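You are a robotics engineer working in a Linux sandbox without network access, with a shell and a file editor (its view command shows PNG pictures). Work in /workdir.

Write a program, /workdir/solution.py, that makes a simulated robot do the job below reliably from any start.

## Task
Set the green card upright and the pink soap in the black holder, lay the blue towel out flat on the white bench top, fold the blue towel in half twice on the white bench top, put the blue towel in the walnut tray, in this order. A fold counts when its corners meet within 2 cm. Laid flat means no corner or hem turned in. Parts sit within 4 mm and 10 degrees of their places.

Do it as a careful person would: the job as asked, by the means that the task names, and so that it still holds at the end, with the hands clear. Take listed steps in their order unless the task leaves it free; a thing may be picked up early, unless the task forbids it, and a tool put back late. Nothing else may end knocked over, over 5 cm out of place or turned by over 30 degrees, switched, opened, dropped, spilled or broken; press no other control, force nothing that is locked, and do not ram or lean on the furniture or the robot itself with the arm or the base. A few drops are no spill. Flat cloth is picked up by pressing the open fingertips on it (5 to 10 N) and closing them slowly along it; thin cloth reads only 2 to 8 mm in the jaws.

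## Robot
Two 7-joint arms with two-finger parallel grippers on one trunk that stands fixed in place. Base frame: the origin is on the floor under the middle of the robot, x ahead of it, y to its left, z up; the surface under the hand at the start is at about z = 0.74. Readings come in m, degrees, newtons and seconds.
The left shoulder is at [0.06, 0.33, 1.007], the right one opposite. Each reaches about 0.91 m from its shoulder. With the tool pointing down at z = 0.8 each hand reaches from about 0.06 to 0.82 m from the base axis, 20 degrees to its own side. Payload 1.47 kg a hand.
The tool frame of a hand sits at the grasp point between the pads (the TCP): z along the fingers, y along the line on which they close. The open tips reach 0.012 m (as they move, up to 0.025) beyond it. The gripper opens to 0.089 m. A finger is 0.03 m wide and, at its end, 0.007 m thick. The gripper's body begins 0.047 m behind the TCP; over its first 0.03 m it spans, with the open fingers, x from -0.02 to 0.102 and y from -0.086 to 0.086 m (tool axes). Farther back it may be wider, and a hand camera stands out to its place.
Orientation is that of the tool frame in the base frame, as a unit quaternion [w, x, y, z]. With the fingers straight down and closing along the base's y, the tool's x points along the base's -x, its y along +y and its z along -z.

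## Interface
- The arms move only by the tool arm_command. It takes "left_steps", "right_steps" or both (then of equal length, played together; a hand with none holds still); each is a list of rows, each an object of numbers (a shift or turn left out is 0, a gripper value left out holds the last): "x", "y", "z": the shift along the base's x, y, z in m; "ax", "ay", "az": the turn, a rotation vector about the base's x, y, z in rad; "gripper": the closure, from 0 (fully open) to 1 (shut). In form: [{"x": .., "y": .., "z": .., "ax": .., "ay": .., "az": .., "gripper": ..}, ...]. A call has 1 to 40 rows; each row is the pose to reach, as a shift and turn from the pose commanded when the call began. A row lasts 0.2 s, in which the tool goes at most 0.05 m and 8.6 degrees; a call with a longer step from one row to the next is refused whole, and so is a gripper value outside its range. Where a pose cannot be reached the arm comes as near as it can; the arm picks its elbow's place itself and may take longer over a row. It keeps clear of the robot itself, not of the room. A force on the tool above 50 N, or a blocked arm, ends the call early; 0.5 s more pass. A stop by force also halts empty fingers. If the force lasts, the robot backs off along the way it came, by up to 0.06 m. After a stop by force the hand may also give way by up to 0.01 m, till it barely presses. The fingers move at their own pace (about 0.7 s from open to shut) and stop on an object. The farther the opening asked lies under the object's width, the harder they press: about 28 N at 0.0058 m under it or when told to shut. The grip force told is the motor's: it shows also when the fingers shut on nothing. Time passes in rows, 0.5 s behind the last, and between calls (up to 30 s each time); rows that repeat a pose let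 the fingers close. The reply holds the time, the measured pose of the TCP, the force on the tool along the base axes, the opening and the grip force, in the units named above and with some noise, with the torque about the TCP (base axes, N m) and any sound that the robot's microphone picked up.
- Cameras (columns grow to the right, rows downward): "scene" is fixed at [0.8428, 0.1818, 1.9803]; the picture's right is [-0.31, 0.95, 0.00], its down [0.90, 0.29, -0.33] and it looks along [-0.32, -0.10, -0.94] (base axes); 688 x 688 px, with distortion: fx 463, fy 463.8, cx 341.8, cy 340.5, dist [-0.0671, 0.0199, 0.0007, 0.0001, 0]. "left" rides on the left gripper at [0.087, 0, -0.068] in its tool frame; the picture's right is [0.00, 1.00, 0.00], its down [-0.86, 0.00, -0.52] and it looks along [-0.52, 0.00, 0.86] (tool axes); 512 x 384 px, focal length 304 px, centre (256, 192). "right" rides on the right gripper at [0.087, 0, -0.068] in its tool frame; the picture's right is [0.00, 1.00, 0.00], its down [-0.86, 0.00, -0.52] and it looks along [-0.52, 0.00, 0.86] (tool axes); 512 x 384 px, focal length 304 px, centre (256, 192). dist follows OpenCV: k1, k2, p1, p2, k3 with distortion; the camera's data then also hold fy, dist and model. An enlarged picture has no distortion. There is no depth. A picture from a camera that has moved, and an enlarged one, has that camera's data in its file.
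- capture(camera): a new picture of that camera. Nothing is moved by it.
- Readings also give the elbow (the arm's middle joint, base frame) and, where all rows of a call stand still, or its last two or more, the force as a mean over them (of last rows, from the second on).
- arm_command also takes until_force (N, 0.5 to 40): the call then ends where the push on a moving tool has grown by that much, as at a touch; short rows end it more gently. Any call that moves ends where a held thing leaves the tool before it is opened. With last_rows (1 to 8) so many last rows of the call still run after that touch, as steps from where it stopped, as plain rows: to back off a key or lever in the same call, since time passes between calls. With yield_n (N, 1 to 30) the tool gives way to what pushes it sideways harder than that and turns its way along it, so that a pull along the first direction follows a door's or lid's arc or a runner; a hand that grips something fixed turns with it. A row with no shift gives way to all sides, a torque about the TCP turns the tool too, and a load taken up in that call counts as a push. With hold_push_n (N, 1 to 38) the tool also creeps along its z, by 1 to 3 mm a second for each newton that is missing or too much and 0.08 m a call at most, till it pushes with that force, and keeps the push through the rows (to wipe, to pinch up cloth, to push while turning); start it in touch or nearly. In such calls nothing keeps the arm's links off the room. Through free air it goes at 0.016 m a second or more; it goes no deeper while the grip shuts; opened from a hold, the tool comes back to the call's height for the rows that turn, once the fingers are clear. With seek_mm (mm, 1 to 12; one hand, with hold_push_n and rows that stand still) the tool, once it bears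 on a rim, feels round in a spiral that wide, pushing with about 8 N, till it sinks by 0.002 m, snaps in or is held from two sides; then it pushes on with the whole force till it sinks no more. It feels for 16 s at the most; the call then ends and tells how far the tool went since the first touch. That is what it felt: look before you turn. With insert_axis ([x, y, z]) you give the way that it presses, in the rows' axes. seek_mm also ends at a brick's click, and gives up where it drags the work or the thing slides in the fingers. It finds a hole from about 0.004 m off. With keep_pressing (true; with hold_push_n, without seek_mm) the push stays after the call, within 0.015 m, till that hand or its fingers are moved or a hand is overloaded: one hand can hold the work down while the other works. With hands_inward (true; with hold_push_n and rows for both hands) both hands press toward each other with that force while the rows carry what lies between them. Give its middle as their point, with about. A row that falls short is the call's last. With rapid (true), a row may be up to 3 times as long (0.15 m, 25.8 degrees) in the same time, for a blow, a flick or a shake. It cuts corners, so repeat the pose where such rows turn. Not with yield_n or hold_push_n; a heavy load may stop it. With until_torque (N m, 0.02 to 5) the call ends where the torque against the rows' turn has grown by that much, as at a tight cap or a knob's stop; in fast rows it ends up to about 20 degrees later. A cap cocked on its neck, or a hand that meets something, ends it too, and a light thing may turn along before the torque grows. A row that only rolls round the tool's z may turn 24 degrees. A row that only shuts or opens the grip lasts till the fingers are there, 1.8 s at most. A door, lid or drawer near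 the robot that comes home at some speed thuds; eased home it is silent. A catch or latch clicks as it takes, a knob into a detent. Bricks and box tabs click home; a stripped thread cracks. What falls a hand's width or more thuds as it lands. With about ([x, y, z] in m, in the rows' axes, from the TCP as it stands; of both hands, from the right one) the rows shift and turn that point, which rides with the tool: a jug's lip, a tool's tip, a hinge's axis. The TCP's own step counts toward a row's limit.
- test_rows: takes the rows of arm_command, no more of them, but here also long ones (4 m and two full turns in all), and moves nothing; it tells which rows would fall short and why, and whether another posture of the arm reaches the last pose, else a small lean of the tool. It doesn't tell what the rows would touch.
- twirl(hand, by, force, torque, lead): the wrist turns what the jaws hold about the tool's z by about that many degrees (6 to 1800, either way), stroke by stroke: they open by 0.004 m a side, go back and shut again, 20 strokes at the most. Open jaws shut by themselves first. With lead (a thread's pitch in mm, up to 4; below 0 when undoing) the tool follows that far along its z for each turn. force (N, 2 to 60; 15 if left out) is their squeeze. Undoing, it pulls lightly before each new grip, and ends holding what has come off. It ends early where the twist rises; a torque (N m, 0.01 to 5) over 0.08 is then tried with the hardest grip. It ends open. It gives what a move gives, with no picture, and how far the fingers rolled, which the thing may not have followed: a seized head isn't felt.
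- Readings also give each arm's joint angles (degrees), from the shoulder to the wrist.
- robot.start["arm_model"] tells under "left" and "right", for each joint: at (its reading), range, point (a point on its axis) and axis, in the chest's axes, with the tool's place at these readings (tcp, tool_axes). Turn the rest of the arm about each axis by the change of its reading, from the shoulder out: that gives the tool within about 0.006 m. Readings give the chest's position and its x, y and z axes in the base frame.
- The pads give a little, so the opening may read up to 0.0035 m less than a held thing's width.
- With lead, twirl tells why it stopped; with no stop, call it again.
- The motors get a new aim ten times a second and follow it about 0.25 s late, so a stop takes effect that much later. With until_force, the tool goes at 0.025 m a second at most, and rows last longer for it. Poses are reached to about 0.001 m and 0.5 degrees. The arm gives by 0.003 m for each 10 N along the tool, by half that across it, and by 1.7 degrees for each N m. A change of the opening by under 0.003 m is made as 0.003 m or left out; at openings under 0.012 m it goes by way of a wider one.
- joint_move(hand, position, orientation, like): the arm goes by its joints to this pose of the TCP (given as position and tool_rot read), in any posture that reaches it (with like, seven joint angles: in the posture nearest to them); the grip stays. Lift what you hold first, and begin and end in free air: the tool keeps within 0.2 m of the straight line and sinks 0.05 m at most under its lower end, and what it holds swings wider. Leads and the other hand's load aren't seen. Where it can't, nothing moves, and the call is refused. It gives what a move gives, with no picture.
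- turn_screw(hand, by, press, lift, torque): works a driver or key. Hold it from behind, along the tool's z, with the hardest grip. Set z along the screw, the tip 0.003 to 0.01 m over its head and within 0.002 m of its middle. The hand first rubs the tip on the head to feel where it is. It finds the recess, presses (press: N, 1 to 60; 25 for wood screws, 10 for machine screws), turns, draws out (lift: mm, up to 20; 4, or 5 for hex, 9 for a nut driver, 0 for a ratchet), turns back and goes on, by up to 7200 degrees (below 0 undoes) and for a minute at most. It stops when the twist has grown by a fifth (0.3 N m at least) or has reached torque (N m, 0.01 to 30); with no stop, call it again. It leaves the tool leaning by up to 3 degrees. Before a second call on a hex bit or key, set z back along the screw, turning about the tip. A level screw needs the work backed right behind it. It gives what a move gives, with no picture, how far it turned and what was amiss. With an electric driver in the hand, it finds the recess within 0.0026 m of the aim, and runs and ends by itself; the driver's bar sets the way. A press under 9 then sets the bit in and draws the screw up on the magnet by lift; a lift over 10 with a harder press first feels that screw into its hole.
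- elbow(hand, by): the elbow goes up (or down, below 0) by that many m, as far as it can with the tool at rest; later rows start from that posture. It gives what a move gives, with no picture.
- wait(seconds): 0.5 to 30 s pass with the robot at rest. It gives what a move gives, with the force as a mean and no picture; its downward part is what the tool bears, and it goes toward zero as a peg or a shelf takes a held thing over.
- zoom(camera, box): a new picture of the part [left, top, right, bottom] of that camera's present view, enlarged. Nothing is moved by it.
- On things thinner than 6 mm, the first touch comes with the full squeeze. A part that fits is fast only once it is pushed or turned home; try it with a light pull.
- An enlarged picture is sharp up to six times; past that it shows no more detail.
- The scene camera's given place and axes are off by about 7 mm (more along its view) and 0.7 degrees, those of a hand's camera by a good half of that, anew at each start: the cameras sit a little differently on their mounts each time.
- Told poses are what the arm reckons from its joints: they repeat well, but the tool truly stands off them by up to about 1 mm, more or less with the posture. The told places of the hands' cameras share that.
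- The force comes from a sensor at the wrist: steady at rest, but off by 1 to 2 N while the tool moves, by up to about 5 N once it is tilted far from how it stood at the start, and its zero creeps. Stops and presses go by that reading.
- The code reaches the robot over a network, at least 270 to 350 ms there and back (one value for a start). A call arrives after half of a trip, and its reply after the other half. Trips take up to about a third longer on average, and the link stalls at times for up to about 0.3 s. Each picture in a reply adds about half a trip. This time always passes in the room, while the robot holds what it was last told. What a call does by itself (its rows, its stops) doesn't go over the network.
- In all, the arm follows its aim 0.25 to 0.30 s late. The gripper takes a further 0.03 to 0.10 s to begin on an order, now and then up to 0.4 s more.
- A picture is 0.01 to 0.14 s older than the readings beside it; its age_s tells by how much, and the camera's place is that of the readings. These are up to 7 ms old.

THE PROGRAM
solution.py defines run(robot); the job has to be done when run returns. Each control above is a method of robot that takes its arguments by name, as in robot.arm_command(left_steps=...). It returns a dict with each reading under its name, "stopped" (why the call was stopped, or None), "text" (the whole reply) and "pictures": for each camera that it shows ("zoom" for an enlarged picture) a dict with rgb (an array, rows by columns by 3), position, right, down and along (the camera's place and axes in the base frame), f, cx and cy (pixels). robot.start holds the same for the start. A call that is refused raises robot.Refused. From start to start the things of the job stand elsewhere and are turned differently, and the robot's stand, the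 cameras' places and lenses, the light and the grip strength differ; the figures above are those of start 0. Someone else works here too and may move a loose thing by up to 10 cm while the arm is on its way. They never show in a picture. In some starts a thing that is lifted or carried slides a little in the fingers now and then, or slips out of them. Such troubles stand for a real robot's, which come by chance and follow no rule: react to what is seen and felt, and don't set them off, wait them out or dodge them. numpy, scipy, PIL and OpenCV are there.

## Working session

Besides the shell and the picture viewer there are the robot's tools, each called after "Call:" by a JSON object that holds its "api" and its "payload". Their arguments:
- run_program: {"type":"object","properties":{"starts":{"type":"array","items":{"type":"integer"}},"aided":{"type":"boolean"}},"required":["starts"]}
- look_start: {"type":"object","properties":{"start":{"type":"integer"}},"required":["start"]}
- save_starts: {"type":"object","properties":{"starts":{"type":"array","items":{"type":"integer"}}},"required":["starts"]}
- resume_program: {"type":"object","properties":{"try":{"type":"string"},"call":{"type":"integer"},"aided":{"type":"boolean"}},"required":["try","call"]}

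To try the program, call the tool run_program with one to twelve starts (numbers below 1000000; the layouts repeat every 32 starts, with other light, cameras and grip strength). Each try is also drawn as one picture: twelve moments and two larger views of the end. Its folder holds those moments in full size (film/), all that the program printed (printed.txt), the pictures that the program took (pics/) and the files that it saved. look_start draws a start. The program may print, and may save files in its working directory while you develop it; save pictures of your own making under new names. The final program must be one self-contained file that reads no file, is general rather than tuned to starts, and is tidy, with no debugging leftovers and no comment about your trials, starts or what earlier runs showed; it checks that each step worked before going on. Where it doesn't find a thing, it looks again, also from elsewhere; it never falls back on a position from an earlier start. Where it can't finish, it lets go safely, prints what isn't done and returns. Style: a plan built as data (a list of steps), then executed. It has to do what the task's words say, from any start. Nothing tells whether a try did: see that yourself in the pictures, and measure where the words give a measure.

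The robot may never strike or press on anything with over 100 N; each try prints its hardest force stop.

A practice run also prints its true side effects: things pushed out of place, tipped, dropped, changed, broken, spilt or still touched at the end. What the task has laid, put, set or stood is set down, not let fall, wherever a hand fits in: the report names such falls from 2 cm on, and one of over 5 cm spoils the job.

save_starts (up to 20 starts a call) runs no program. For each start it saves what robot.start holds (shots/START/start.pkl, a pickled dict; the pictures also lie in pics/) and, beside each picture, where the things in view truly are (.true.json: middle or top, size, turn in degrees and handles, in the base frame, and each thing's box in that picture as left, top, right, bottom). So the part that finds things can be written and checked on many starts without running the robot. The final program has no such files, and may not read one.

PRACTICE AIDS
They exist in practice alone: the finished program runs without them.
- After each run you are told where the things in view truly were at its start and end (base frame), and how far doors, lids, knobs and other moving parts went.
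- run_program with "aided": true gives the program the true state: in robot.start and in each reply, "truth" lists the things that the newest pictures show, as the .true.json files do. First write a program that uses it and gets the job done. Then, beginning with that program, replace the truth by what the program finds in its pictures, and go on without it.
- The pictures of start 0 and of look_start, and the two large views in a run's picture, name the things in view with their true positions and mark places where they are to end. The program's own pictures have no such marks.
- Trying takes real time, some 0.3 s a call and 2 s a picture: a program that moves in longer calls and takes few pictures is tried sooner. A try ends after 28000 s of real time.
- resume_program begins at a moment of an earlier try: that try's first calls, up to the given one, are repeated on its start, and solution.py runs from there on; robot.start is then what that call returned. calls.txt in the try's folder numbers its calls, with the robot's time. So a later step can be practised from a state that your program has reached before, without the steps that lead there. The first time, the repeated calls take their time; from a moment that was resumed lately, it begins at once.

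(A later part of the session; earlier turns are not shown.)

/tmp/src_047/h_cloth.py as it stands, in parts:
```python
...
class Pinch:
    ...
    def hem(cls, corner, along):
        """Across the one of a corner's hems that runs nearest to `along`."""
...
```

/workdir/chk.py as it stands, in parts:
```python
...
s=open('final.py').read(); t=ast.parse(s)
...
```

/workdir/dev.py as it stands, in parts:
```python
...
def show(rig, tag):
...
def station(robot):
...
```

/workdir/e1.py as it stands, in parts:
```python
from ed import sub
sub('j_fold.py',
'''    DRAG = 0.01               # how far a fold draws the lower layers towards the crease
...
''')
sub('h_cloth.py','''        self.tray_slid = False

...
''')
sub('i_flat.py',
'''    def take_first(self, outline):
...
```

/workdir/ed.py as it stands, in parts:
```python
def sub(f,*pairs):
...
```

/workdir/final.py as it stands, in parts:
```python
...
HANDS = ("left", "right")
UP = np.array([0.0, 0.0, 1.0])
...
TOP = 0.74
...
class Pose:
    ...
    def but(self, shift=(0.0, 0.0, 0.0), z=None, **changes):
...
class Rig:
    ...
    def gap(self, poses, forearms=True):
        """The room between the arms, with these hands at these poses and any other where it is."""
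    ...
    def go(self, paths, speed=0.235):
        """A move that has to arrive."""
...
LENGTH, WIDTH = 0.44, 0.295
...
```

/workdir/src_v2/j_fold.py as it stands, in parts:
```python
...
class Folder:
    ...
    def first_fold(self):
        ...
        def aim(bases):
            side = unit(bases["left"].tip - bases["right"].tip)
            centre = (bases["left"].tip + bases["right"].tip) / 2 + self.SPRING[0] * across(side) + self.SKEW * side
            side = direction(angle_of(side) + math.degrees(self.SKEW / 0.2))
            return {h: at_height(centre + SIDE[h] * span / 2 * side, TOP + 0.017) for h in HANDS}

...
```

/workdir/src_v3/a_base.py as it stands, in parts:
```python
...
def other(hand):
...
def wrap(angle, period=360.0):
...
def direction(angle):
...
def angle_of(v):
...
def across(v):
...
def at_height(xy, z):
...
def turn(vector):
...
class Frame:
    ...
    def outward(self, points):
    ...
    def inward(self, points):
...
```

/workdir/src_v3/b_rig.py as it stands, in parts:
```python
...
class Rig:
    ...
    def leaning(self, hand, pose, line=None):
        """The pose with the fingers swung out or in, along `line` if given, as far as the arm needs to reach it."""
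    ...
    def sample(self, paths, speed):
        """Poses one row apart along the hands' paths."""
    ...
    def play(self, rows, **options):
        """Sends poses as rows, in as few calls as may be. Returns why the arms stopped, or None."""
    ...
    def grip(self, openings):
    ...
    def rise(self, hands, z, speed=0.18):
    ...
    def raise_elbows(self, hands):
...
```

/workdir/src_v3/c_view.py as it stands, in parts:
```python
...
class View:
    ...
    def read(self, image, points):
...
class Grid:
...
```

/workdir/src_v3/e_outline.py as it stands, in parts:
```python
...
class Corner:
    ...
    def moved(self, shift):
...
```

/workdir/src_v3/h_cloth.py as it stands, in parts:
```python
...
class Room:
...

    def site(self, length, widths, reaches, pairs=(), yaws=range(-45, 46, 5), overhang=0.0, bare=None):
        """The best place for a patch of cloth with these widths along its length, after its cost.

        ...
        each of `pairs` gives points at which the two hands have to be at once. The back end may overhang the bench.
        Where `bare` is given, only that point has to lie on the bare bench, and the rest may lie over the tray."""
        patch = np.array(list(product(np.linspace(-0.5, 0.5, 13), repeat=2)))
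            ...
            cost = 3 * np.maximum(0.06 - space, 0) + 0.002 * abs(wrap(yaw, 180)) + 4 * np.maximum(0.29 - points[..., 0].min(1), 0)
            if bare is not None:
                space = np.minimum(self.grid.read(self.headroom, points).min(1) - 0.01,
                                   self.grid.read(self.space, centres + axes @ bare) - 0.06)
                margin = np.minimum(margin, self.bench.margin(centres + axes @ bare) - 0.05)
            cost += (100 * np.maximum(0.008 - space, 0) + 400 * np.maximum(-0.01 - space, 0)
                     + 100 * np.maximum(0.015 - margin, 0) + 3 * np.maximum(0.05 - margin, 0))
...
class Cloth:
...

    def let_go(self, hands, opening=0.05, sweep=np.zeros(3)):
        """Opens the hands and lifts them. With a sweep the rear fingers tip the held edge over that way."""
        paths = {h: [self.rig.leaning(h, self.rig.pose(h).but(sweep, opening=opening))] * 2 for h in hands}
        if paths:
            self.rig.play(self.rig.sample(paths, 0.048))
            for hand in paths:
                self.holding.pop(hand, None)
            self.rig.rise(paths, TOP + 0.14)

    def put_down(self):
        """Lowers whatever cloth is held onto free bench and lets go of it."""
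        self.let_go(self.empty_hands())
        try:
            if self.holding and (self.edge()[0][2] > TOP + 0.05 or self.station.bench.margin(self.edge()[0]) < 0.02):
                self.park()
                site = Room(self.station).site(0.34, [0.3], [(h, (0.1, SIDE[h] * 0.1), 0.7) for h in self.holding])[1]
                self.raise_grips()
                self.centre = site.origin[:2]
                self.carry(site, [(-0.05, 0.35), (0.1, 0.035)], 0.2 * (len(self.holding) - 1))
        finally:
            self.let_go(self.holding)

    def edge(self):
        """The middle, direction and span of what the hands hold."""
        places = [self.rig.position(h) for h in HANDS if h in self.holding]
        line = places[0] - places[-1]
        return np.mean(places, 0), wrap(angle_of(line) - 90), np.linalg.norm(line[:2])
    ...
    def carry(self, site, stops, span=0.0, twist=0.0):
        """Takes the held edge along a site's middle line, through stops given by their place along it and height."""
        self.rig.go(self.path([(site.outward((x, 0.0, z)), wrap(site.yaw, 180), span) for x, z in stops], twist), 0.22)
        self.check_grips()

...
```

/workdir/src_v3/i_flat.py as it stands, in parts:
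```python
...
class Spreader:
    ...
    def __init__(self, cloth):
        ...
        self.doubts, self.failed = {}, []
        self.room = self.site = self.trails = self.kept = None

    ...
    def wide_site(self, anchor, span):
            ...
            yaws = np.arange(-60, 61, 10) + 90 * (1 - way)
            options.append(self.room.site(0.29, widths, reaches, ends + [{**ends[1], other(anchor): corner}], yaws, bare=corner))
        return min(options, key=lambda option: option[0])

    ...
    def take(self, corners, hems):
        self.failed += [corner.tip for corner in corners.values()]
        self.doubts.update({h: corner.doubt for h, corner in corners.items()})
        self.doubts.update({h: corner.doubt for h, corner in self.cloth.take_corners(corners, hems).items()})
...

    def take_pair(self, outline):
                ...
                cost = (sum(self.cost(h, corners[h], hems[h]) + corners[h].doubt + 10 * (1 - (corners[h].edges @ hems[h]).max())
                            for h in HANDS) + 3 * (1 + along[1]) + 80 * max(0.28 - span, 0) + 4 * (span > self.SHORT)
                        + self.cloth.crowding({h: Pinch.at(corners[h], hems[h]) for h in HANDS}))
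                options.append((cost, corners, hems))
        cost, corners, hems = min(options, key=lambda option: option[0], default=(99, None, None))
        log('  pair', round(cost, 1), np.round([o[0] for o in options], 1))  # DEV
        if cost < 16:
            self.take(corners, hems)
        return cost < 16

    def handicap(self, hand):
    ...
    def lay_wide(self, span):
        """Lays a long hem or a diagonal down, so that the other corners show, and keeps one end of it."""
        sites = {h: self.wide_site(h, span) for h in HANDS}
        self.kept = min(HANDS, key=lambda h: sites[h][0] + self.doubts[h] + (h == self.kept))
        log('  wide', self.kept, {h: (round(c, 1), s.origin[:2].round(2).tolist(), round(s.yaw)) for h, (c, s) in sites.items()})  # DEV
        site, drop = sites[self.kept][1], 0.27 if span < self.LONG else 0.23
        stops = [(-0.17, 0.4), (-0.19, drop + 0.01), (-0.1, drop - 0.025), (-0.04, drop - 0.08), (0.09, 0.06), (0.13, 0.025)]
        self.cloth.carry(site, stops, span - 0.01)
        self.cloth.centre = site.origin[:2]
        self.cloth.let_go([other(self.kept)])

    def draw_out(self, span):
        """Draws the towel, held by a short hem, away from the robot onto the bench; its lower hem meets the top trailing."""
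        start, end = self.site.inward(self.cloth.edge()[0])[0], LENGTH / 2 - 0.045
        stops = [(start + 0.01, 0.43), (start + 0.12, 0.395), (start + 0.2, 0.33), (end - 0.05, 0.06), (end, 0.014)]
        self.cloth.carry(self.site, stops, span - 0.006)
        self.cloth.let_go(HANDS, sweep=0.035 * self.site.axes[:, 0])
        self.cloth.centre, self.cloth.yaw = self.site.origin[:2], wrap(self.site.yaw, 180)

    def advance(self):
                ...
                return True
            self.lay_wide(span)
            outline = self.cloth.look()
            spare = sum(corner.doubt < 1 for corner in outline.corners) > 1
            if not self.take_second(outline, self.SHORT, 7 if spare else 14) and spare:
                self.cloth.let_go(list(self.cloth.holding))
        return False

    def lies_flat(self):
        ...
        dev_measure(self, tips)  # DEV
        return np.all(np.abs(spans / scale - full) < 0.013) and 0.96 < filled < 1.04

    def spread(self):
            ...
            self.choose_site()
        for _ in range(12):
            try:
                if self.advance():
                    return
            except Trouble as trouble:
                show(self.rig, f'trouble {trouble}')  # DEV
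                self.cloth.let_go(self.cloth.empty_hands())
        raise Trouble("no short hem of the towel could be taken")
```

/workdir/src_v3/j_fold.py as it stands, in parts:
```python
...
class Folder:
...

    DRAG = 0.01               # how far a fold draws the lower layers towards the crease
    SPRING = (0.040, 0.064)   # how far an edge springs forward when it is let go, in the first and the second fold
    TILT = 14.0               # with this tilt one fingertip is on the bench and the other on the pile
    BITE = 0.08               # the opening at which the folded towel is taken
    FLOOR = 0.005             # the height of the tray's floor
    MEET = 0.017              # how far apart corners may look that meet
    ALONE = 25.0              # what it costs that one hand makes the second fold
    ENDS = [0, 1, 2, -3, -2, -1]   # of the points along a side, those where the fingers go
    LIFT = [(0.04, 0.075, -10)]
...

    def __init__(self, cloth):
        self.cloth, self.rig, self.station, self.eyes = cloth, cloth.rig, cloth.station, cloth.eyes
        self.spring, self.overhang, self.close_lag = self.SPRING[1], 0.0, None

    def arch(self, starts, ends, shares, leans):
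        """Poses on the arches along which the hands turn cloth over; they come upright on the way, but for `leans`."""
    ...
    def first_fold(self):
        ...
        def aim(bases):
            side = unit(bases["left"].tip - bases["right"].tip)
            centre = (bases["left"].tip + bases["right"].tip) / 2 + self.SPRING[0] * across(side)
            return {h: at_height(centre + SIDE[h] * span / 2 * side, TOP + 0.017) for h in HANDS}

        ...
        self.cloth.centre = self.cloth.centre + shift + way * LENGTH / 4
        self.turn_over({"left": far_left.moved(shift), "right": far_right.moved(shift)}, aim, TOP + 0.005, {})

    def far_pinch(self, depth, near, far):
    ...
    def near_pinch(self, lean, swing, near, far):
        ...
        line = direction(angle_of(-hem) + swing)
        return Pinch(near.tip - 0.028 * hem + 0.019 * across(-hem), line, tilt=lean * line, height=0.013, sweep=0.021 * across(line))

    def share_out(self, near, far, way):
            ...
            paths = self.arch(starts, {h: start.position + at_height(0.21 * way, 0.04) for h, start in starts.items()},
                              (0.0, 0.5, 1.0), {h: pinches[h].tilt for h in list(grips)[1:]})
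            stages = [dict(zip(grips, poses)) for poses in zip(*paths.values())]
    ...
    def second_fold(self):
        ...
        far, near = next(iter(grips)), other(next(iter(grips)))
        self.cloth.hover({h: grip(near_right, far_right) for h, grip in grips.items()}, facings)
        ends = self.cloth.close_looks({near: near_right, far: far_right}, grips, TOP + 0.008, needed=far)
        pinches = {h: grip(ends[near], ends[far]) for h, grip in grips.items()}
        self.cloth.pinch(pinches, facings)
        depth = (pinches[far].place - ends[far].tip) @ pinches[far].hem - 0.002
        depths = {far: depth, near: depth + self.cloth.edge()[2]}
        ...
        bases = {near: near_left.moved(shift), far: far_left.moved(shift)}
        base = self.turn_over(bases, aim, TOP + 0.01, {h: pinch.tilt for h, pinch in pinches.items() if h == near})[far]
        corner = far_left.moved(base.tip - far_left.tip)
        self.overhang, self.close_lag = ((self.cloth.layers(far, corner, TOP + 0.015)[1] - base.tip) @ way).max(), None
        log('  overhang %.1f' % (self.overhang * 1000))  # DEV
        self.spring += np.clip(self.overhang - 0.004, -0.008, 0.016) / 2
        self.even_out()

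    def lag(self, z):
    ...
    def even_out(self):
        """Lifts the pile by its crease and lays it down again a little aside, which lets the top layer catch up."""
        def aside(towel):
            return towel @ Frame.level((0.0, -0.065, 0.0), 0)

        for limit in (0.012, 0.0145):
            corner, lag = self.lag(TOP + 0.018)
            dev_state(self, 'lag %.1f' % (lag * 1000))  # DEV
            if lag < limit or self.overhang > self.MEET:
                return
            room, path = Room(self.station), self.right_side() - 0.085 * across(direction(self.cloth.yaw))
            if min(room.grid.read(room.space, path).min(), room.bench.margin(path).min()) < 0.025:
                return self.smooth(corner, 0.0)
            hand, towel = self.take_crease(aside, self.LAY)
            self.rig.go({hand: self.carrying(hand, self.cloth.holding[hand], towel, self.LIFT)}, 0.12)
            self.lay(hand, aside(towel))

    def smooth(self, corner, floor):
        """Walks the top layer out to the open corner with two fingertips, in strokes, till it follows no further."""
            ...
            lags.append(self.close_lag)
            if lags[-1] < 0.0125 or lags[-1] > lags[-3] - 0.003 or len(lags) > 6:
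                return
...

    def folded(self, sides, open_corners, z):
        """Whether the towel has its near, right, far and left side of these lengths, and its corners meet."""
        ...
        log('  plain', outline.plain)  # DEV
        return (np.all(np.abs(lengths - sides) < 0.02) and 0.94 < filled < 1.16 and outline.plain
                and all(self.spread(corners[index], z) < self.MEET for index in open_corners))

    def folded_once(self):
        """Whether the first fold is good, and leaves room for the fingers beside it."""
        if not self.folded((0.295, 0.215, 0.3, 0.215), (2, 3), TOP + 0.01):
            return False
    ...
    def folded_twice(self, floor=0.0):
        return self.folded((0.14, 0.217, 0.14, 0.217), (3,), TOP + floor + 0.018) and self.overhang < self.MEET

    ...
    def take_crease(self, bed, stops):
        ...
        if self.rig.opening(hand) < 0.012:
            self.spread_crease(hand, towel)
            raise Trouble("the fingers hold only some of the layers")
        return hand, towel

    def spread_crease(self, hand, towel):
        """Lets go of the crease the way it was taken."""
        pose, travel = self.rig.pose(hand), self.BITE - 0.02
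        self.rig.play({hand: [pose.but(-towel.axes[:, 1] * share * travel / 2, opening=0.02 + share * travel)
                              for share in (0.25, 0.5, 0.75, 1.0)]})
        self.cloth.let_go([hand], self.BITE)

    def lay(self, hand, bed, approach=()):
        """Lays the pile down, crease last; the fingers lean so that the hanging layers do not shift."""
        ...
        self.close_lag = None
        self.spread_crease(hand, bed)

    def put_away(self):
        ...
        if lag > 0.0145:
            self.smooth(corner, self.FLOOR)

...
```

```bash
cd /workdir; python3 - <<'E'
from ed import sub
sub('h_cloth.py',
'overhang=0.0, bare=None):','overhang=0.0, bare=()):',
'''Where `bare` is given, only that point has to lie on the bare bench''','''Where `bare` is given, only these points have to lie on the bare bench''',
'''            if bare is not None:
                space = np.minimum(self.grid.read(self.headroom, points).min(1) - 0.01,
                                   self.grid.read(self.space, centres + axes @ bare) - 0.06)
                margin = np.minimum(margin, self.bench.margin(centres + axes @ bare) - 0.05)
''','''            if bare:
                space = self.grid.read(self.headroom, points).min(1) - 0.01
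            for point in bare:
                space = np.minimum(space, self.grid.read(self.space, centres + axes @ point) - 0.06)
                margin = np.minimum(margin, self.bench.margin(centres + axes @ point) - 0.05)
''',
'''    def let_go(self, hands, opening=0.05, sweep=np.zeros(3)):
        """Opens the hands and lifts them. With a sweep the rear fingers tip the held edge over that way."""
        paths = {h: [self.rig.leaning(h, self.rig.pose(h).but(sweep, opening=opening))] * 2 for h in hands}
        if paths:
            self.rig.play(self.rig.sample(paths, 0.048))
            for hand in paths:
                self.holding.pop(hand, None)
            self.rig.rise(paths, TOP + 0.14)
''','''    def let_go(self, hands):
        self.leave({h: [self.rig.pose(h).but(opening=0.05)] * 2 for h in hands})

    def leave(self, paths):
        """Opens the hands along these paths and lifts them."""
        if paths:
            self.rig.play(self.rig.sample(paths, 0.048))
            for hand in paths:
                self.holding.pop(hand, None)
            self.rig.rise(paths, TOP + 0.14)

    def unpinch(self, pinches):
        """Lets go the way the cloth was taken."""
        self.leave({h: [self.rig.pose(h).but(at_height(-share * p.sweep, 0.0), opening=p.opening - 2 * (1 - share) * np.linalg.norm(p.sweep))
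                        for share in (0.25, 0.5, 0.75, 1.0, 1.0, 1.0)] for h, p in pinches.items()})

    def sweep_off(self, ways):
        """Lets go of an edge, and strokes it flat along each hand's way with the rear fingertip just over the cloth."""
        paths = {h: [] for h in ways}
        for (hand, way), reach in product(ways.items(), (0.02, 0.062)):
            pose = self.passable(hand, self.rig.pose(hand).but(reach * way, z=TOP + 0.008, lean=(0.0, 0.0)))
            paths[hand].append(pose.but(UP * (np.abs(pose.axes[2, :2]) @ (0.012, 0.025)), opening=0.04))
        self.leave(paths)
''',
'''        self.let_go(self.empty_hands())
        try:
            if self.holding and (self.edge()[0][2] > TOP + 0.05 or self.station.bench.margin(self.edge()[0]) < 0.02):
                self.park()
                site = Room(self.station).site(0.34, [0.3], [(h, (0.1, SIDE[h] * 0.1), 0.7) for h in self.holding])[1]
                self.raise_grips()
                self.centre = site.origin[:2]
                self.carry(site, [(-0.05, 0.35), (0.1, 0.035)], 0.2 * (len(self.holding) - 1))
        finally:
            self.let_go(self.holding)
''','''        self.let_go(self.empty_hands())
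        for twist in (0, 0, 90):
            if not self.holding or self.edge()[0][2] < TOP + 0.05 and self.station.bench.margin(self.edge()[0]) > 0.02:
                break
            try:
                self.park()
                site = Room(self.station).site(0.34, [0.3], [(h, (0.1, SIDE[h] * 0.1), 0.66) for h in self.holding])[1]
                self.rig.rise(self.holding, TOP + 0.11)
                self.rig.raise_elbows(self.holding)
                self.centre = site.origin[:2]
                self.carry(site, [(-0.05, 0.35), (0.1, 0.035)], 0.2 * (len(self.holding) - 1), twist)
            except Trouble:
                self.let_go(self.empty_hands() or list(self.holding)[1:])
        self.let_go(self.holding)
''',
'''        self.rig.go(self.path([(site.outward((x, 0.0, z)), wrap(site.yaw, 180), span) for x, z in stops], twist), 0.22)
''','''        for dodge in (0, 40, -40):
            paths = self.path([(site.outward((x, 0.0, z)), wrap(site.yaw, 180), span) for x, z in stops], twist + dodge)
            if min(self.rig.gap(dict(zip(paths, poses)), False) for poses in zip(*paths.values())) > 0.008:
                break
        self.rig.go(paths, 0.22)
''')
sub('i_flat.py',
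'''self.room = self.site = self.trails = self.kept = None''','''self.room = self.site = self.trails = self.anchor = None''',
'''            options.append(self.room.site(0.29, widths, reaches, ends + [{**ends[1], other(anchor): corner}], yaws, bare=corner))
''','''            bare = [corner] + [ends[1][anchor]] * (span < self.LONG)
            options.append(self.room.site(0.29, widths, reaches, ends + [{**ends[1], other(anchor): corner}], yaws, bare=bare))
''',
'''        self.failed += [corner.tip for corner in corners.values()]
''','''        self.anchor = next(iter(self.cloth.holding), None)
        self.failed += [corner.tip for corner in corners.values()]
''',
''' + 80 * max(0.28 - span, 0) + 4 * (span > self.SHORT)
''',''' + 80 * max(0.28 - span, 0) + 3 * (span > self.SHORT)
''',
'''                options.append((cost, corners, hems))
        cost, corners, hems = min(options, key=lambda option: option[0], default=(99, None, None))
        log('  pair', round(cost, 1), np.round([o[0] for o in options], 1))  # DEV
        if cost < 16:
            self.take(corners, hems)
        return cost < 16
''','''                options += [(cost + 8 * (span > self.SHORT), corners, hems)] * int(cost < 16)
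                log('  pair', round(cost, 1), round(span, 2))  # DEV
        if options:
            self.take(*min(options, key=lambda option: option[0])[1:])
        return bool(options)
''',
'''        """Lays a long hem or a diagonal down, so that the other corners show, and keeps one end of it."""
        sites = {h: self.wide_site(h, span) for h in HANDS}
        self.kept = min(HANDS, key=lambda h: sites[h][0] + self.doubts[h] + (h == self.kept))
        log('  wide', self.kept, {h: (round(c, 1), s.origin[:2].round(2).tolist(), round(s.yaw)) for h, (c, s) in sites.items()})  # DEV
        site, drop = sites[self.kept][1], 0.27 if span < self.LONG else 0.23
        stops = [(-0.17, 0.4), (-0.19, drop + 0.01), (-0.1, drop - 0.025), (-0.04, drop - 0.08), (0.09, 0.06), (0.13, 0.025)]
        self.cloth.carry(site, stops, span - 0.01)
        self.cloth.centre = site.origin[:2]
        self.cloth.let_go([other(self.kept)])
''','''        """Lays a long hem or a diagonal down, so that the other corners show. Keeps one end of all but a whole long hem."""
        sites = {h: self.wide_site(h, span) for h in HANDS}
        kept = min(HANDS, key=lambda h: sites[h][0] + self.doubts[h] + 2 * (h == self.anchor))
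        log('  wide', kept, self.anchor, {h: (round(c, 1), s.origin[:2].round(2).tolist(), round(s.yaw)) for h, (c, s) in sites.items()})  # DEV
        site, drop = sites[kept][1], 0.27 if span < self.LONG else 0.23
        stops = [(-0.17, 0.4), (-0.19, drop + 0.01), (-0.1, drop - 0.025), (-0.04, drop - 0.08), (0.09, 0.06), (0.13, 0.016)]
        self.cloth.carry(site, stops, span - 0.01)
        self.cloth.centre = site.origin[:2]
        if 0.35 < span < 0.42:
            return self.cloth.sweep_off({h: site.axes[:, 0] for h in HANDS})
        self.cloth.let_go([other(kept)])
        outline = self.cloth.look()
        spare = sum(corner.doubt < 1 for corner in outline.corners) > 1
        if not self.take_second(outline, self.SHORT, 7 if spare else 14) and (spare or self.handicap(kept) > 4):
            self.cloth.let_go([kept])
''',
'''        start, end = self.site.inward(self.cloth.edge()[0])[0], LENGTH / 2 - 0.045
''','''        ways = {h: self.site.axes[:, 0] for h in HANDS}
        if span < 0.25 and self.anchor:   # the older grip lies across the long hem
            self.cloth.holding[self.anchor] -= 90 * SIDE[self.anchor]
            ways[self.anchor] = SIDE[self.anchor] * self.site.axes[:, 1]
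            log('  turned', self.anchor)  # DEV
        start, end = self.site.inward(self.cloth.edge()[0])[0], LENGTH / 2 - 0.045
''',
'''        self.cloth.let_go(HANDS, sweep=0.035 * self.site.axes[:, 0])
''','''        self.cloth.sweep_off(ways)
''',
'''            self.lay_wide(span)
            outline = self.cloth.look()
            spare = sum(corner.doubt < 1 for corner in outline.corners) > 1
            if not self.take_second(outline, self.SHORT, 7 if spare else 14) and spare:
                self.cloth.let_go(list(self.cloth.holding))
''','''            self.lay_wide(span)
''',
'< 0.013) and 0.96','< 0.015) and 0.96',
'''        for _ in range(12):
            try:
                if self.advance():
                    return
            except Trouble as trouble:
                show(self.rig, f'trouble {trouble}')  # DEV
                self.cloth.let_go(self.cloth.empty_hands())
''','''        troubles = 0
        for _ in range(12):
            try:
                if self.advance():
                    return
                troubles = 0
            except Trouble as trouble:
                show(self.rig, f'trouble {trouble}')  # DEV
                troubles += 1
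                self.cloth.let_go(self.cloth.empty_hands())
                if troubles > 1:
                    self.cloth.put_down()
''')
sub('j_fold.py',
'''    SPRING = (0.040, 0.064)   # how far an edge springs forward when it is let go, in the first and the second fold
''','''    SPRING = (0.040, 0.065)   # how far an edge springs forward when it is let go, in the first and the second fold
    SKEW = 0.009              # the upper half is laid to the left by part of what the second crease takes up
''',
'''    MEET = 0.017              # how far apart corners may look that meet
''','''    MEET = 0.017              # how far apart corners may look that meet
    COVERED = 0.0155          # the same for a corner that can no longer be seen
''',
'''        self.spring, self.overhang, self.close_lag = self.SPRING[1], 0.0, None
''','''        self.spring, self.overhang, self.close_lag = self.SPRING[1], 0.0, None
        self.skew = np.zeros(2)
''',
'''            centre = (bases["left"].tip + bases["right"].tip) / 2 + self.SPRING[0] * across(side)
''','''            centre = (bases["left"].tip + bases["right"].tip) / 2 + self.SPRING[0] * across(side) + self.SKEW * side
            side = direction(angle_of(side) + math.degrees(self.SKEW / 0.22))
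''',
'''        self.turn_over({"left": far_left.moved(shift), "right": far_right.moved(shift)}, aim, TOP + 0.005, {})
''','''        base = self.turn_over({"left": far_left.moved(shift), "right": far_right.moved(shift)}, aim, TOP + 0.005, {})["left"]
        self.skew = np.zeros(2)
        top, beyond = self.landing("left", far_left.moved(base.tip - far_left.tip), TOP + 0.008)
        self.skew = np.where(beyond > 0.002, beyond, np.minimum(top + 0.003, 0.0))
        log('  skew', (self.skew * 1000).round(1), (top * 1000).round(1), (beyond * 1000).round(1))  # DEV

    def landing(self, hand, base, z):
        """Where the top layer's tip lies from the corner that it was laid on, and how far any tip stands out beyond that."""
        axes = turn(UP * math.radians(self.cloth.yaw))[:2, :2]
        top, outer = self.cloth.layers(hand, base, z)
        return (top - base.tip) @ axes, np.maximum((outer - base.tip) @ axes, 0.0).max(0)
''',
'''        return Pinch(near.tip - 0.028 * hem + 0.019 * across(-hem), line, tilt=lean * line, height=0.013, sweep=0.021 * across(line))
''','''        return Pinch(near.tip - 0.028 * hem + 0.018 * across(-hem), line, tilt=lean * line + 0.7 * self.TILT * across(line),
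                     height=0.015, sweep=0.021 * across(line))

    @staticmethod
    def last_leans(pinches):
        """The near hand keeps its lean along the held edge."""
        return {h: pinch.hem * (pinch.tilt @ pinch.hem) for h, pinch in list(pinches.items())[1:]}
''',
'''(0.0, 0.5, 1.0), {h: pinches[h].tilt for h in list(grips)[1:]})''','''(0.0, 0.5, 1.0), self.last_leans(pinches))''',
'''        self.cloth.hover({h: grip(near_right, far_right) for h, grip in grips.items()}, facings)
        ends = self.cloth.close_looks({near: near_right, far: far_right}, grips, TOP + 0.008, needed=far)
        pinches = {h: grip(ends[near], ends[far]) for h, grip in grips.items()}
        self.cloth.pinch(pinches, facings)
''','''        for enough in (0.0068, 0.0058, 0.0):
            self.cloth.hover({h: grip(near_right, far_right) for h, grip in grips.items()}, facings)
            ends = self.cloth.close_looks({near: near_right, far: far_right}, grips, TOP + 0.008, needed=far)
            pinches = {h: grip(ends[near], ends[far]) for h, grip in grips.items()}
            self.cloth.pinch(pinches, facings)
            if min(map(self.rig.opening, grips)) > enough:
                break
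            self.cloth.unpinch(pinches)
''',
'''        base = self.turn_over(bases, aim, TOP + 0.01, {h: pinch.tilt for h, pinch in pinches.items() if h == near})[far]
        corner = far_left.moved(base.tip - far_left.tip)
        self.overhang, self.close_lag = ((self.cloth.layers(far, corner, TOP + 0.015)[1] - base.tip) @ way).max(), None
        log('  overhang %.1f' % (self.overhang * 1000))  # DEV
        self.spring += np.clip(self.overhang - 0.004, -0.008, 0.016) / 2
        self.even_out()
''','''        self.overhang, self.close_lag = 1.0, None
        base = self.turn_over(bases, aim, TOP + 0.01, self.last_leans(pinches))[far]
        top, beyond = self.landing(far, far_left.moved(base.tip - far_left.tip), TOP + 0.015)
        self.overhang = max(np.linalg.norm(beyond + np.maximum(sense * self.skew, 0.0)) for sense in (1, -1))
        log('  overhang %.1f' % (self.overhang * 1000), (top * 1000).round(1), (beyond * 1000).round(1))  # DEV
        self.spring += np.clip(beyond[1] - 0.004 if beyond[1] > 0.003 else top[1] + 0.01, -0.01, 0.016) / 2
        if self.overhang < self.COVERED:
            self.even_out()
''',
'''        """Lifts the pile by its crease and lays it down again a little aside, which lets the top layer catch up."""
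''','''        """Lets the top layer catch up: strokes it, or lifts the pile by its crease and lays it down again a little aside."""
''',
'''        for limit in (0.012, 0.0145):
''','''        for limit in (0.0145, 0.0155, 0.0165):
''',
'''            if lag < limit or self.overhang > self.MEET:
                return
''','''            if lag < limit:
                return
''',
'''            if min(room.grid.read(room.space, path).min(), room.bench.margin(path).min()) < 0.025:
                return self.smooth(corner, 0.0)
''','''            if min(room.grid.read(room.space, path).min(), room.bench.margin(path).min()) < 0.025:
                return self.smooth(corner, 0.0, 0.0125)
            if lag > 0.021:
                self.smooth(corner, 0.0, 0.0175)
                continue
''',
'''    def smooth(self, corner, floor):''','''    def smooth(self, corner, floor, enough):''',
'''if lags[-1] < 0.0125 or''','''if lags[-1] < enough or''',
'''self.smooth(corner, self.FLOOR)''','''self.smooth(corner, self.FLOOR, 0.0145)''',
'''(np.all(np.abs(lengths - sides) < 0.02) and''','''(np.all(np.abs(lengths - sides) < 0.021) and''',
'''self.folded((0.14, 0.217, 0.14, 0.217), (3,), TOP + floor + 0.018) and self.overhang < self.MEET''','''self.overhang < self.COVERED and self.folded((0.14, 0.21, 0.14, 0.215), (3,), TOP + floor + 0.018)''',
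'''            self.spread_crease(hand, towel)
''','''            self.cloth.unpinch({hand: self.crease_pinch(towel)})
''',
'''    def spread_crease(self, hand, towel):
        """Lets go of the crease the way it was taken."""
        pose, travel = self.rig.pose(hand), self.BITE - 0.02
        self.rig.play({hand: [pose.but(-towel.axes[:, 1] * share * travel / 2, opening=0.02 + share * travel)
                              for share in (0.25, 0.5, 0.75, 1.0)]})
        self.cloth.let_go([hand], self.BITE)

''','',
'''        self.spread_crease(hand, bed)
''','''        self.cloth.unpinch({hand: self.crease_pinch(bed)})
''')
E
python3 build.py; python3 chk.py; grep -n "let_go(" src/*.py | cut -c1-140
```

```text
2301 lines
undefined set()
unused []
unused stores {'_'} set()
longest 143
src/h_cloth.py:264:    def let_go(self, hands):
src/h_cloth.py:290:        self.let_go(self.empty_hands())
src/h_cloth.py:302:                self.let_go(self.empty_hands() or list(self.holding)[1:])
src/h_cloth.py:303:        self.let_go(self.holding)
src/i_flat.py:130:        self.cloth.let_go([hand])
src/i_flat.py:158:        self.cloth.let_go([other(kept)])
src/i_flat.py:162:            self.cloth.let_go([kept])
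src/i_flat.py:220:                self.cloth.let_go(self.cloth.empty_hands())
src/j_fold.py:47:        self.cloth.let_go(starts)
```

```bash
cd /workdir; python3 - <<'E'
from ed import sub
sub('j_fold.py',
'def folded(self, sides, open_corners, z):','def folded(self, sides, open_corners, z, meet):',
'all(self.spread(corners[index], z) < self.MEET for','all(self.spread(corners[index], z) < meet for',
'(2, 3), TOP + 0.01):','(2, 3), TOP + 0.01, self.MEET[0]):',
'(3,), TOP + floor + 0.018)','(3,), TOP + floor + 0.018, self.MEET[1])',
'    MEET = 0.017              # how far apart corners may look that meet','    MEET = (0.0195, 0.017)    # how far apart corners may look that meet, after the first and the second fold')
E
python3 build.py; python3 chk.py; printf "exec(open('/workdir/dev.py').read())\nMAXT=850; MAXBACK=1\n" > solution.py
```

```text
2301 lines
undefined set()
unused []
unused stores {'_'} set()
longest 143
```

Call:
{"api": "run_program", "payload": {"starts": [90,73,93,66,72,91,107,109,112,113,126,96], "aided": true}}

```text
start 90: the program ran to its end; ended at 619 s after 257 calls; force stops 0; side effects: none; picture: runs/137_start90/film.png
truly, at the start (base frame, m): black holder middle [0.272, 0.344, 0.755], turned -125.0 degrees; green card middle [0.482, 0.345, 0.783], turned -84.0 degrees; pink soap middle [0.355, 0.216, 0.749], turned 73.0 degrees; blue towel middle [0.373, 0.06, 0.76], its own corners [[0.299, 0.037, 0.743], [0.429, -0.033, 0.743], [0.457, 0.213, 0.743], [0.255, 0.036, 0.776]], 29% lying open; white bench top top [0.529, 0.0, 0.74], turned -90.0 degrees; tray top [0.425, -0.247, 0.745], turned -89.0 degrees; walnut tray middle [0.425, -0.247, 0.752], turned -89.0 degrees; cream card middle [0.524, 0.349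, 0.783], turned -84.0 degrees; red card middle [0.566, 0.354, 0.783], turned -84.0 degrees; oak card rack middle [0.524, 0.349, 0.751], turned -84.0 degrees
truly, at the end (base frame, m): black holder middle [0.272, 0.344, 0.755], turned -125.0 degrees; green card middle [0.298, 0.325, 0.791], turned 54.0 degrees; pink soap middle [0.258, 0.355, 0.765], turned -125.0 degrees; blue towel middle [0.522, 0.056, 0.746], its own corners [[0.63, 0.202, 0.745], [0.626, -0.096, 0.744], [0.629, -0.083, 0.763], [0.625, 0.208, 0.757]], 51% lying open; white bench top top [0.529, 0.0, 0.74], turned -90.0 degrees; tray top [0.425, -0.247, 0.745], turned -89.0 degrees; cream card middle [0.524, 0.349, 0.783], turned -84.0 degrees; oak card rack middle [0.524, 0.349, 0.751], turned -84.0 degrees; red card middle [0.566, 0.353, 0.783], turned -84.0 degrees; walnut tray middle [0.425, -0.247, 0.752], turned -89.0 degrees

start 73: the program ran to its end; ended at 856 s after 335 calls; force stops 0; side effects: none; picture: runs/137_start73/film.png
truly, at the start (base frame, m): black holder middle [0.455, 0.617, 0.755], turned -88.0 degrees; green card middle [0.721, 0.649, 0.783], turned -125.0 degrees; pink soap middle [0.481, 0.729, 0.749], turned -147.0 degrees; blue towel middle [0.595, 0.305, 0.762], its own corners [[0.529, 0.284, 0.743], [0.642, 0.208, 0.743], [0.679, 0.441, 0.743], [0.498, 0.257, 0.777]], 27% lying open; white bench top top [0.679, 0.3, 0.74], turned -90.0 degrees; tray top [0.526, -0.005, 0.745], turned -98.0 degrees; walnut tray middle [0.526, -0.005, 0.752], turned -98.0 degrees
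truly, at the end (base frame, m): black holder middle [0.455, 0.617, 0.755], turned -88.0 degrees; green card middle [0.487, 0.618, 0.791], turned -88.0 degrees; pink soap middle [0.437, 0.617, 0.765], turned -88.0 degrees; blue towel middle [0.632, 0.299, 0.749], its own corners [[0.383, 0.214, 0.743], [0.561, 0.4, 0.743], [0.741, 0.395, 0.77], [0.753, 0.18, 0.759]], 66% lying open; white bench top top [0.679, 0.3, 0.74], turned -90.0 degrees; tray top [0.526, -0.005, 0.745], turned -98.0 degrees
trouble: can't multiply sequence by non-int of type 'numpy.bool'
trouble: can't multiply sequence by non-int of type 'numpy.bool'
trouble: can't multiply sequence by non-int of type 'numpy.bool'
trouble: can't multiply sequence by non-int of type 'numpy.bool'
trouble: can't multiply sequence by non-int of type 'numpy.bool'

start 93: the program ran to its end; ended at 890 s after 380 calls; force stops 0; side effects: none; picture: runs/137_start93/film.png
truly, at the start (base frame, m): black holder middle [0.453, -0.002, 0.755], turned 137.0 degrees; green card middle [0.67, -0.126, 0.783], turned -56.0 degrees; pink soap middle [0.69, 0.018, 0.749], turned 166.0 degrees; blue towel middle [0.596, -0.31, 0.762], its own corners [[0.519, -0.314, 0.743], [0.633, -0.405, 0.743], [0.697, -0.177, 0.743], [0.48, -0.308, 0.79]], 27% lying open; white bench top top [0.729, -0.4, 0.74], turned -90.0 degrees; tray top [0.561, -0.777, 0.745], turned -85.0 degrees; cream card middle [0.705, -0.102, 0.783], turned -56.0 degrees; red card middle [0.74, -0.079, 0.783], turned -56.0 degrees; oak card rack middle [0.705, -0.102, 0.751], turned -56.0 degrees
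truly, at the end (base frame, m): black holder middle [0.453, -0.002, 0.755], turned 137.0 degrees; green card middle [0.433, -0.023, 0.791], turned -43.0 degrees; pink soap middle [0.466, 0.012, 0.765], turned 137.0 degrees; blue towel middle [0.588, -0.335, 0.746], its own corners [[0.742, -0.439, 0.743], [0.635, -0.161, 0.743], [0.626, -0.154, 0.757], [0.743, -0.422, 0.755]], 53% lying open; white bench top top [0.729, -0.4, 0.74], turned -90.0 degrees; tray top [0.561, -0.777, 0.745], turned -85.0 degrees
trouble: can't multiply sequence by non-int of type 'numpy.bool'
trouble: can't multiply sequence by non-int of type 'numpy.bool'
trouble: can't multiply sequence by non-int of type 'numpy.bool'
trouble: can't multiply sequence by non-int of type 'numpy.bool'

start 66: the program ran to its end; ended at 407 s after 191 calls; force stops 0; side effects: none; picture: runs/137_start66/film.png
truly, at the start (base frame, m): black holder middle [0.267, 0.375, 0.755], turned 178.0 degrees; green card middle [0.566, 0.242, 0.783], turned -87.0 degrees; pink soap middle [0.379, 0.397, 0.749], turned -124.0 degrees; blue towel middle [0.366, 0.051, 0.763], its own corners [[0.279, -0.007, 0.743], [0.441, -0.02, 0.743], [0.366, 0.184, 0.743], [0.297, -0.022, 0.766]], 27% lying open; white bench top top [0.529, 0.0, 0.74], turned -90.0 degrees; tray top [0.427, -0.377, 0.745], turned -92.0 degrees; walnut tray middle [0.427, -0.377, 0.752], turned -92.0 degrees; cream card middle [0.608, 0.244, 0.783], turned -87.0 degrees
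truly, at the end (base frame, m): black holder middle [0.267, 0.375, 0.755], turned 178.0 degrees; green card middle [0.266, 0.343, 0.791], turned -2.0 degrees; pink soap middle [0.268, 0.394, 0.765], turned -2.0 degrees; blue towel middle [0.429, -0.386, 0.758], its own corners [[0.534, -0.321, 0.748], [0.536, -0.329, 0.767], [0.54, -0.316, 0.757], [0.532, -0.314, 0.754]], 26% lying open; white bench top top [0.529, 0.0, 0.74], turned -90.0 degrees; tray top [0.427, -0.377, 0.745], turned -92.0 degrees; walnut tray middle [0.427, -0.377, 0.752], turned -92.0 degrees

start 72: the program ran to its end; ended at 869 s after 343 calls; force stops 0; side effects: none; picture: runs/137_start72/film.png
truly, at the start (base frame, m): black holder middle [0.326, 0.091, 0.755], turned -164.0 degrees; green card middle [0.62, 0.163, 0.783], turned -112.0 degrees; pink soap middle [0.343, 0.241, 0.749], turned -42.0 degrees; blue towel middle [0.399, -0.127, 0.76], its own corners [[0.321, -0.125, 0.744], [0.418, -0.237, 0.743], [0.548, -0.019, 0.743], [0.27, -0.084, 0.75]], 33% lying open; white bench top top [0.579, -0.15, 0.74], turned -90.0 degrees; tray top [0.468, -0.366, 0.745], turned -74.0 degrees; cream card middle [0.659, 0.148, 0.783], turned -112.0 degrees; walnut tray middle [0.468, -0.366, 0.752], turned -74.0 degrees; oak card rack middle [0.659, 0.148, 0.751], turned -112.0 degrees; red card middle [0.698, 0.132, 0.783], turned -112.0 degrees
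truly, at the end (base frame, m): black holder middle [0.326, 0.091, 0.755], turned -164.0 degrees; green card middle [0.336, 0.063, 0.791], turned -164.0 degrees; pink soap middle [0.322, 0.108, 0.765], turned 16.0 degrees; blue towel middle [0.643, -0.098, 0.744], its own corners [[0.439, 0.076, 0.745], [0.433, -0.223, 0.743], [0.849, -0.267, 0.743], [0.853, 0.022, 0.751]], 94% lying open; white bench top top [0.579, -0.15, 0.74], turned -90.0 degrees; tray top [0.468, -0.366, 0.745], turned -74.0 degrees; walnut tray middle [0.468, -0.366, 0.752], turned -74.0 degrees
trouble: can't multiply sequence by non-int of type 'numpy.bool'
trouble: can't multiply sequence by non-int of type 'numpy.bool'
trouble: can't multiply sequence by non-int of type 'numpy.bool'
trouble: can't multiply sequence by non-int of type 'numpy.bool'

start 91: the program ran to its end; ended at 474 s after 226 calls; force stops 0; side effects: none; picture: runs/137_start91/film.png
truly, at the start (base frame, m): black holder middle [0.493, 0.039, 0.755], turned -142.0 degrees; green card middle [0.659, 0.065, 0.783], turned -106.0 degrees; pink soap middle [0.637, 0.24, 0.749], turned 127.0 degrees; blue towel middle [0.501, -0.195, 0.762], its own corners [[0.436, -0.199, 0.743], [0.527, -0.301, 0.743], [0.613, -0.07, 0.743], [0.386, -0.203, 0.759]], 29% lying open; white bench top top [0.679, -0.25, 0.74], turned -90.0 degrees; tray top [0.608, -0.556, 0.745], turned -92.0 degrees; walnut tray middle [0.608, -0.556, 0.752], turned -92.0 degrees; cream card middle [0.7, 0.054, 0.783], turned -106.0 degrees; oak card rack middle [0.7, 0.054, 0.751], turned -106.0 degrees; red card middle [0.74, 0.042, 0.783], turned -106.0 degrees
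truly, at the end (base frame, m): black holder middle [0.493, 0.039, 0.755], turned -142.0 degrees; green card middle [0.511, 0.013, 0.791], turned 38.0 degrees; pink soap middle [0.482, 0.053, 0.765], turned -142.0 degrees; blue towel middle [0.607, -0.558, 0.758], its own corners [[0.712, -0.494, 0.765], [0.713, -0.495, 0.748], [0.703, -0.48, 0.754], [0.711, -0.479, 0.762]], 26% lying open; white bench top top [0.679, -0.25, 0.74], turned -90.0 degrees; tray top [0.608, -0.556, 0.745], turned -92.0 degrees; walnut tray middle [0.608, -0.556, 0.752], turned -92.0 degrees

start 107: the program ran to its end; ended at 868 s after 394 calls; force stops 0; side effects: none; picture: runs/137_start107/film.png
truly, at the start (base frame, m): black holder middle [0.5, 0.303, 0.755], turned 132.0 degrees; green card middle [0.725, 0.162, 0.783], turned -106.0 degrees; pink soap middle [0.482, 0.054, 0.749], turned -93.0 degrees; blue towel middle [0.564, -0.174, 0.76], its own corners [[0.49, -0.197, 0.743], [0.616, -0.27, 0.743], [0.649, -0.025, 0.743], [0.434, -0.176, 0.749]], 30% lying open; white bench top top [0.729, -0.2, 0.74], turned -90.0 degrees; tray top [0.576, -0.474, 0.745], turned -88.0 degrees
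truly, at the end (base frame, m): black holder middle [0.501, 0.304, 0.755], turned 131.0 degrees; green card middle [0.478, 0.284, 0.791], turned 131.0 degrees; pink soap middle [0.514, 0.315, 0.765], turned -49.0 degrees; blue towel middle [0.541, -0.102, 0.746], its own corners [[0.641, 0.047, 0.743], [0.656, -0.248, 0.743], [0.659, -0.235, 0.758], [0.638, 0.057, 0.754]], 52% lying open; white bench top top [0.729, -0.2, 0.74], turned -90.0 degrees; tray top [0.576, -0.474, 0.745], turned -88.0 degrees; walnut tray middle [0.576, -0.474, 0.752], turned -88.0 degrees
trouble: can't multiply sequence by non-int of type 'numpy.bool'
trouble: can't multiply sequence by non-int of type 'numpy.bool'
trouble: can't multiply sequence by non-int of type 'numpy.bool'

start 109: the program ran to its end; ended at 962 s after 385 calls; force stops 0; side effects: none; picture: runs/137_start109/film.png
truly, at the start (base frame, m): black holder middle [0.468, 0.412, 0.755], turned 133.0 degrees; green card middle [0.614, 0.359, 0.783], turned -104.0 degrees; pink soap middle [0.627, 0.192, 0.749], turned 152.0 degrees; blue towel middle [0.508, -0.03, 0.76], its own corners [[0.432, -0.082, 0.743], [0.585, -0.103, 0.743], [0.542, 0.141, 0.744], [0.403, -0.098, 0.771]], 29% lying open; white bench top top [0.679, -0.05, 0.74], turned -90.0 degrees; tray top [0.645, -0.437, 0.745], turned -86.0 degrees; cream card middle [0.655, 0.348, 0.783], turned -104.0 degrees; red card middle [0.696, 0.338, 0.783], turned -104.0 degrees; oak card rack middle [0.655, 0.348, 0.751], turned -104.0 degrees; walnut tray middle [0.645, -0.437, 0.752], turned -86.0 degrees
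truly, at the end (base frame, m): black holder middle [0.468, 0.412, 0.755], turned 133.0 degrees; green card middle [0.444, 0.391, 0.791], turned 133.0 degrees; pink soap middle [0.482, 0.425, 0.765], turned -47.0 degrees; blue towel middle [0.591, -0.012, 0.758], its own corners [[0.551, 0.061, 0.743], [0.649, 0.146, 0.743], [0.518, -0.099, 0.743], [0.551, -0.096, 0.757]], 32% lying open; white bench top top [0.679, -0.05, 0.74], turned -90.0 degrees; tray top [0.645, -0.437, 0.745], turned -86.0 degrees
trouble: the pink soap is not in the hand
trouble: can't multiply sequence by non-int of type 'numpy.bool'
trouble: can't multiply sequence by non-int of type 'numpy.bool'
trouble: can't multiply sequence by non-int of type 'numpy.bool'
trouble: can't multiply sequence by non-int of type 'numpy.bool'
trouble: can't multiply sequence by non-int of type 'numpy.bool'
trouble: can't multiply sequence by non-int of type 'numpy.bool'
trouble: can't multiply sequence by non-int of type 'numpy.bool'
trouble: can't multiply sequence by non-int of type 'numpy.bool'
trouble: can't multiply sequence by non-int of type 'numpy.bool'
trouble: can't multiply sequence by non-int of type 'numpy.bool'

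start 112: the program ran to its end; ended at 829 s after 364 calls; force stops 0; side effects: none; picture: runs/137_start112/film.png
truly, at the start (base frame, m): black holder middle [0.589, 0.398, 0.755], turned -166.0 degrees; green card middle [0.752, 0.273, 0.783], turned -102.0 degrees; pink soap middle [0.624, 0.203, 0.749], turned -42.0 degrees; blue towel middle [0.626, -0.068, 0.76], its own corners [[0.557, -0.059, 0.743], [0.639, -0.168, 0.743], [0.766, 0.034, 0.743], [0.505, -0.025, 0.762]], 30% lying open; white bench top top [0.729, -0.1, 0.74], turned -90.0 degrees; tray top [0.63, -0.352, 0.745], turned -77.0 degrees; walnut tray middle [0.63, -0.352, 0.752], turned -77.0 degrees
truly, at the end (base frame, m): black holder middle [0.589, 0.398, 0.755], turned -166.0 degrees; green card middle [0.596, 0.367, 0.791], turned -166.0 degrees; pink soap middle [0.584, 0.415, 0.765], turned -166.0 degrees; blue towel middle [0.624, -0.358, 0.759], its own corners [[0.697, -0.255, 0.765], [0.691, -0.252, 0.757], [0.694, -0.254, 0.748], [0.699, -0.263, 0.771]], 26% lying open; white bench top top [0.729, -0.1, 0.74], turned -90.0 degrees; tray top [0.63, -0.352, 0.745], turned -77.0 degrees
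trouble: the card does not come free of what it stands in
trouble: can't multiply sequence by non-int of type 'numpy.bool'

start 113: the program ran to its end; ended at 669 s after 315 calls; force stops 0; side effects: none; picture: runs/137_start113/film.png
truly, at the start (base frame, m): black holder middle [0.427, 0.129, 0.755], turned 91.0 degrees; green card middle [0.69, 0.288, 0.783], turned -106.0 degrees; pink soap middle [0.619, 0.417, 0.749], turned -104.0 degrees; blue towel middle [0.513, -0.044, 0.761], its own corners [[0.445, -0.05, 0.743], [0.545, -0.146, 0.743], [0.576, 0.073, 0.743], [0.379, -0.024, 0.753]], 28% lying open; white bench top top [0.679, -0.05, 0.74], turned -90.0 degrees; tray top [0.62, -0.426, 0.745], turned -72.0 degrees
truly, at the end (base frame, m): black holder middle [0.427, 0.129, 0.755], turned 91.0 degrees; green card middle [0.393, 0.128, 0.791], turned 91.0 degrees; pink soap middle [0.445, 0.128, 0.765], turned -88.0 degrees; blue towel middle [0.527, -0.004, 0.753], its own corners [[0.619, 0.064, 0.743], [0.63, 0.074, 0.755], [0.63, 0.091, 0.743], [0.614, 0.072, 0.745]], 29% lying open; white bench top top [0.679, -0.05, 0.74], turned -90.0 degrees; tray top [0.616, -0.429, 0.745], turned -71.0 degrees; walnut tray middle [0.616, -0.429, 0.752], turned -71.0 degrees
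trouble: the pink soap does not sit well in the hand
trouble: the pink soap is not in the hand

start 126: the program ran to its end; ended at 654 s after 287 calls; force stops 0; side effects: none; picture: runs/137_start126/film.png
truly, at the start (base frame, m): black holder middle [0.601, 0.288, 0.755], turned 0.0 degrees; green card middle [0.702, 0.144, 0.783], turned -77.0 degrees; pink soap middle [0.624, 0.086, 0.749], turned 96.0 degrees; blue towel middle [0.632, -0.125, 0.76], its own corners [[0.55, -0.134, 0.743], [0.67, -0.222, 0.743], [0.744, 0.018, 0.744], [0.517, -0.14, 0.77]], 29% lying open; white bench top top [0.779, -0.15, 0.74], turned -90.0 degrees; tray top [0.691, -0.532, 0.745], turned -66.0 degrees
truly, at the end (base frame, m): black holder middle [0.601, 0.288, 0.755], turned 0.0 degrees; green card middle [0.599, 0.32, 0.791], turned 0.0 degrees; pink soap middle [0.602, 0.271, 0.765], turned 0.0 degrees; blue towel middle [0.586, -0.087, 0.746], its own corners [[0.706, -0.225, 0.743], [0.675, 0.068, 0.743], [0.67, 0.078, 0.749], [0.719, -0.21, 0.749]], 52% lying open; white bench top top [0.779, -0.15, 0.74], turned -90.0 degrees; tray top [0.693, -0.532, 0.745], turned -66.0 degrees

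start 96: the program ran to its end; ended at 891 s after 372 calls; force stops 0; side effects: none; picture: runs/137_start96/film.png
truly, at the start (base frame, m): black holder middle [0.545, 0.366, 0.755], turned 51.0 degrees; green card middle [0.683, 0.277, 0.783], turned -99.0 degrees; pink soap middle [0.591, 0.164, 0.749], turned -106.0 degrees; blue towel middle [0.577, -0.051, 0.759], its own corners [[0.514, -0.07, 0.743], [0.627, -0.151, 0.743], [0.671, 0.107, 0.744], [0.453, -0.066, 0.753]], 33% lying open; white bench top top [0.729, -0.1, 0.74], turned -90.0 degrees; tray top [0.62, -0.424, 0.745], turned -72.0 degrees
truly, at the end (base frame, m): black holder middle [0.545, 0.366, 0.755], turned 52.0 degrees; green card middle [0.52, 0.386, 0.791], turned -128.0 degrees; pink soap middle [0.559, 0.356, 0.765], turned -128.0 degrees; blue towel middle [0.665, -0.028, 0.747], its own corners [[0.863, 0.105, 0.743], [0.804, -0.167, 0.743], [0.489, -0.192, 0.743], [0.501, 0.099, 0.743]], 80% lying open; white bench top top [0.729, -0.1, 0.74], turned -90.0 degrees; tray top [0.62, -0.424, 0.745], turned -72.0 degrees; walnut tray middle [0.62, -0.424, 0.752], turned -72.0 degrees
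trouble: can't multiply sequence by non-int of type 'numpy.bool'
trouble: can't multiply sequence by non-int of type 'numpy.bool'
trouble: can't multiply sequence by non-int of type 'numpy.bool'
trouble: can't multiply sequence by non-int of type 'numpy.bool'
trouble: can't multiply sequence by non-int of type 'numpy.bool'
trouble: can't multiply sequence by non-int of type 'numpy.bool'
trouble: can't multiply sequence by non-int of type 'numpy.bool'
trouble: can't multiply sequence by non-int of type 'numpy.bool'
trouble: can't multiply sequence by non-int of type 'numpy.bool'
trouble: can't multiply sequence by non-int of type 'numpy.bool'
```

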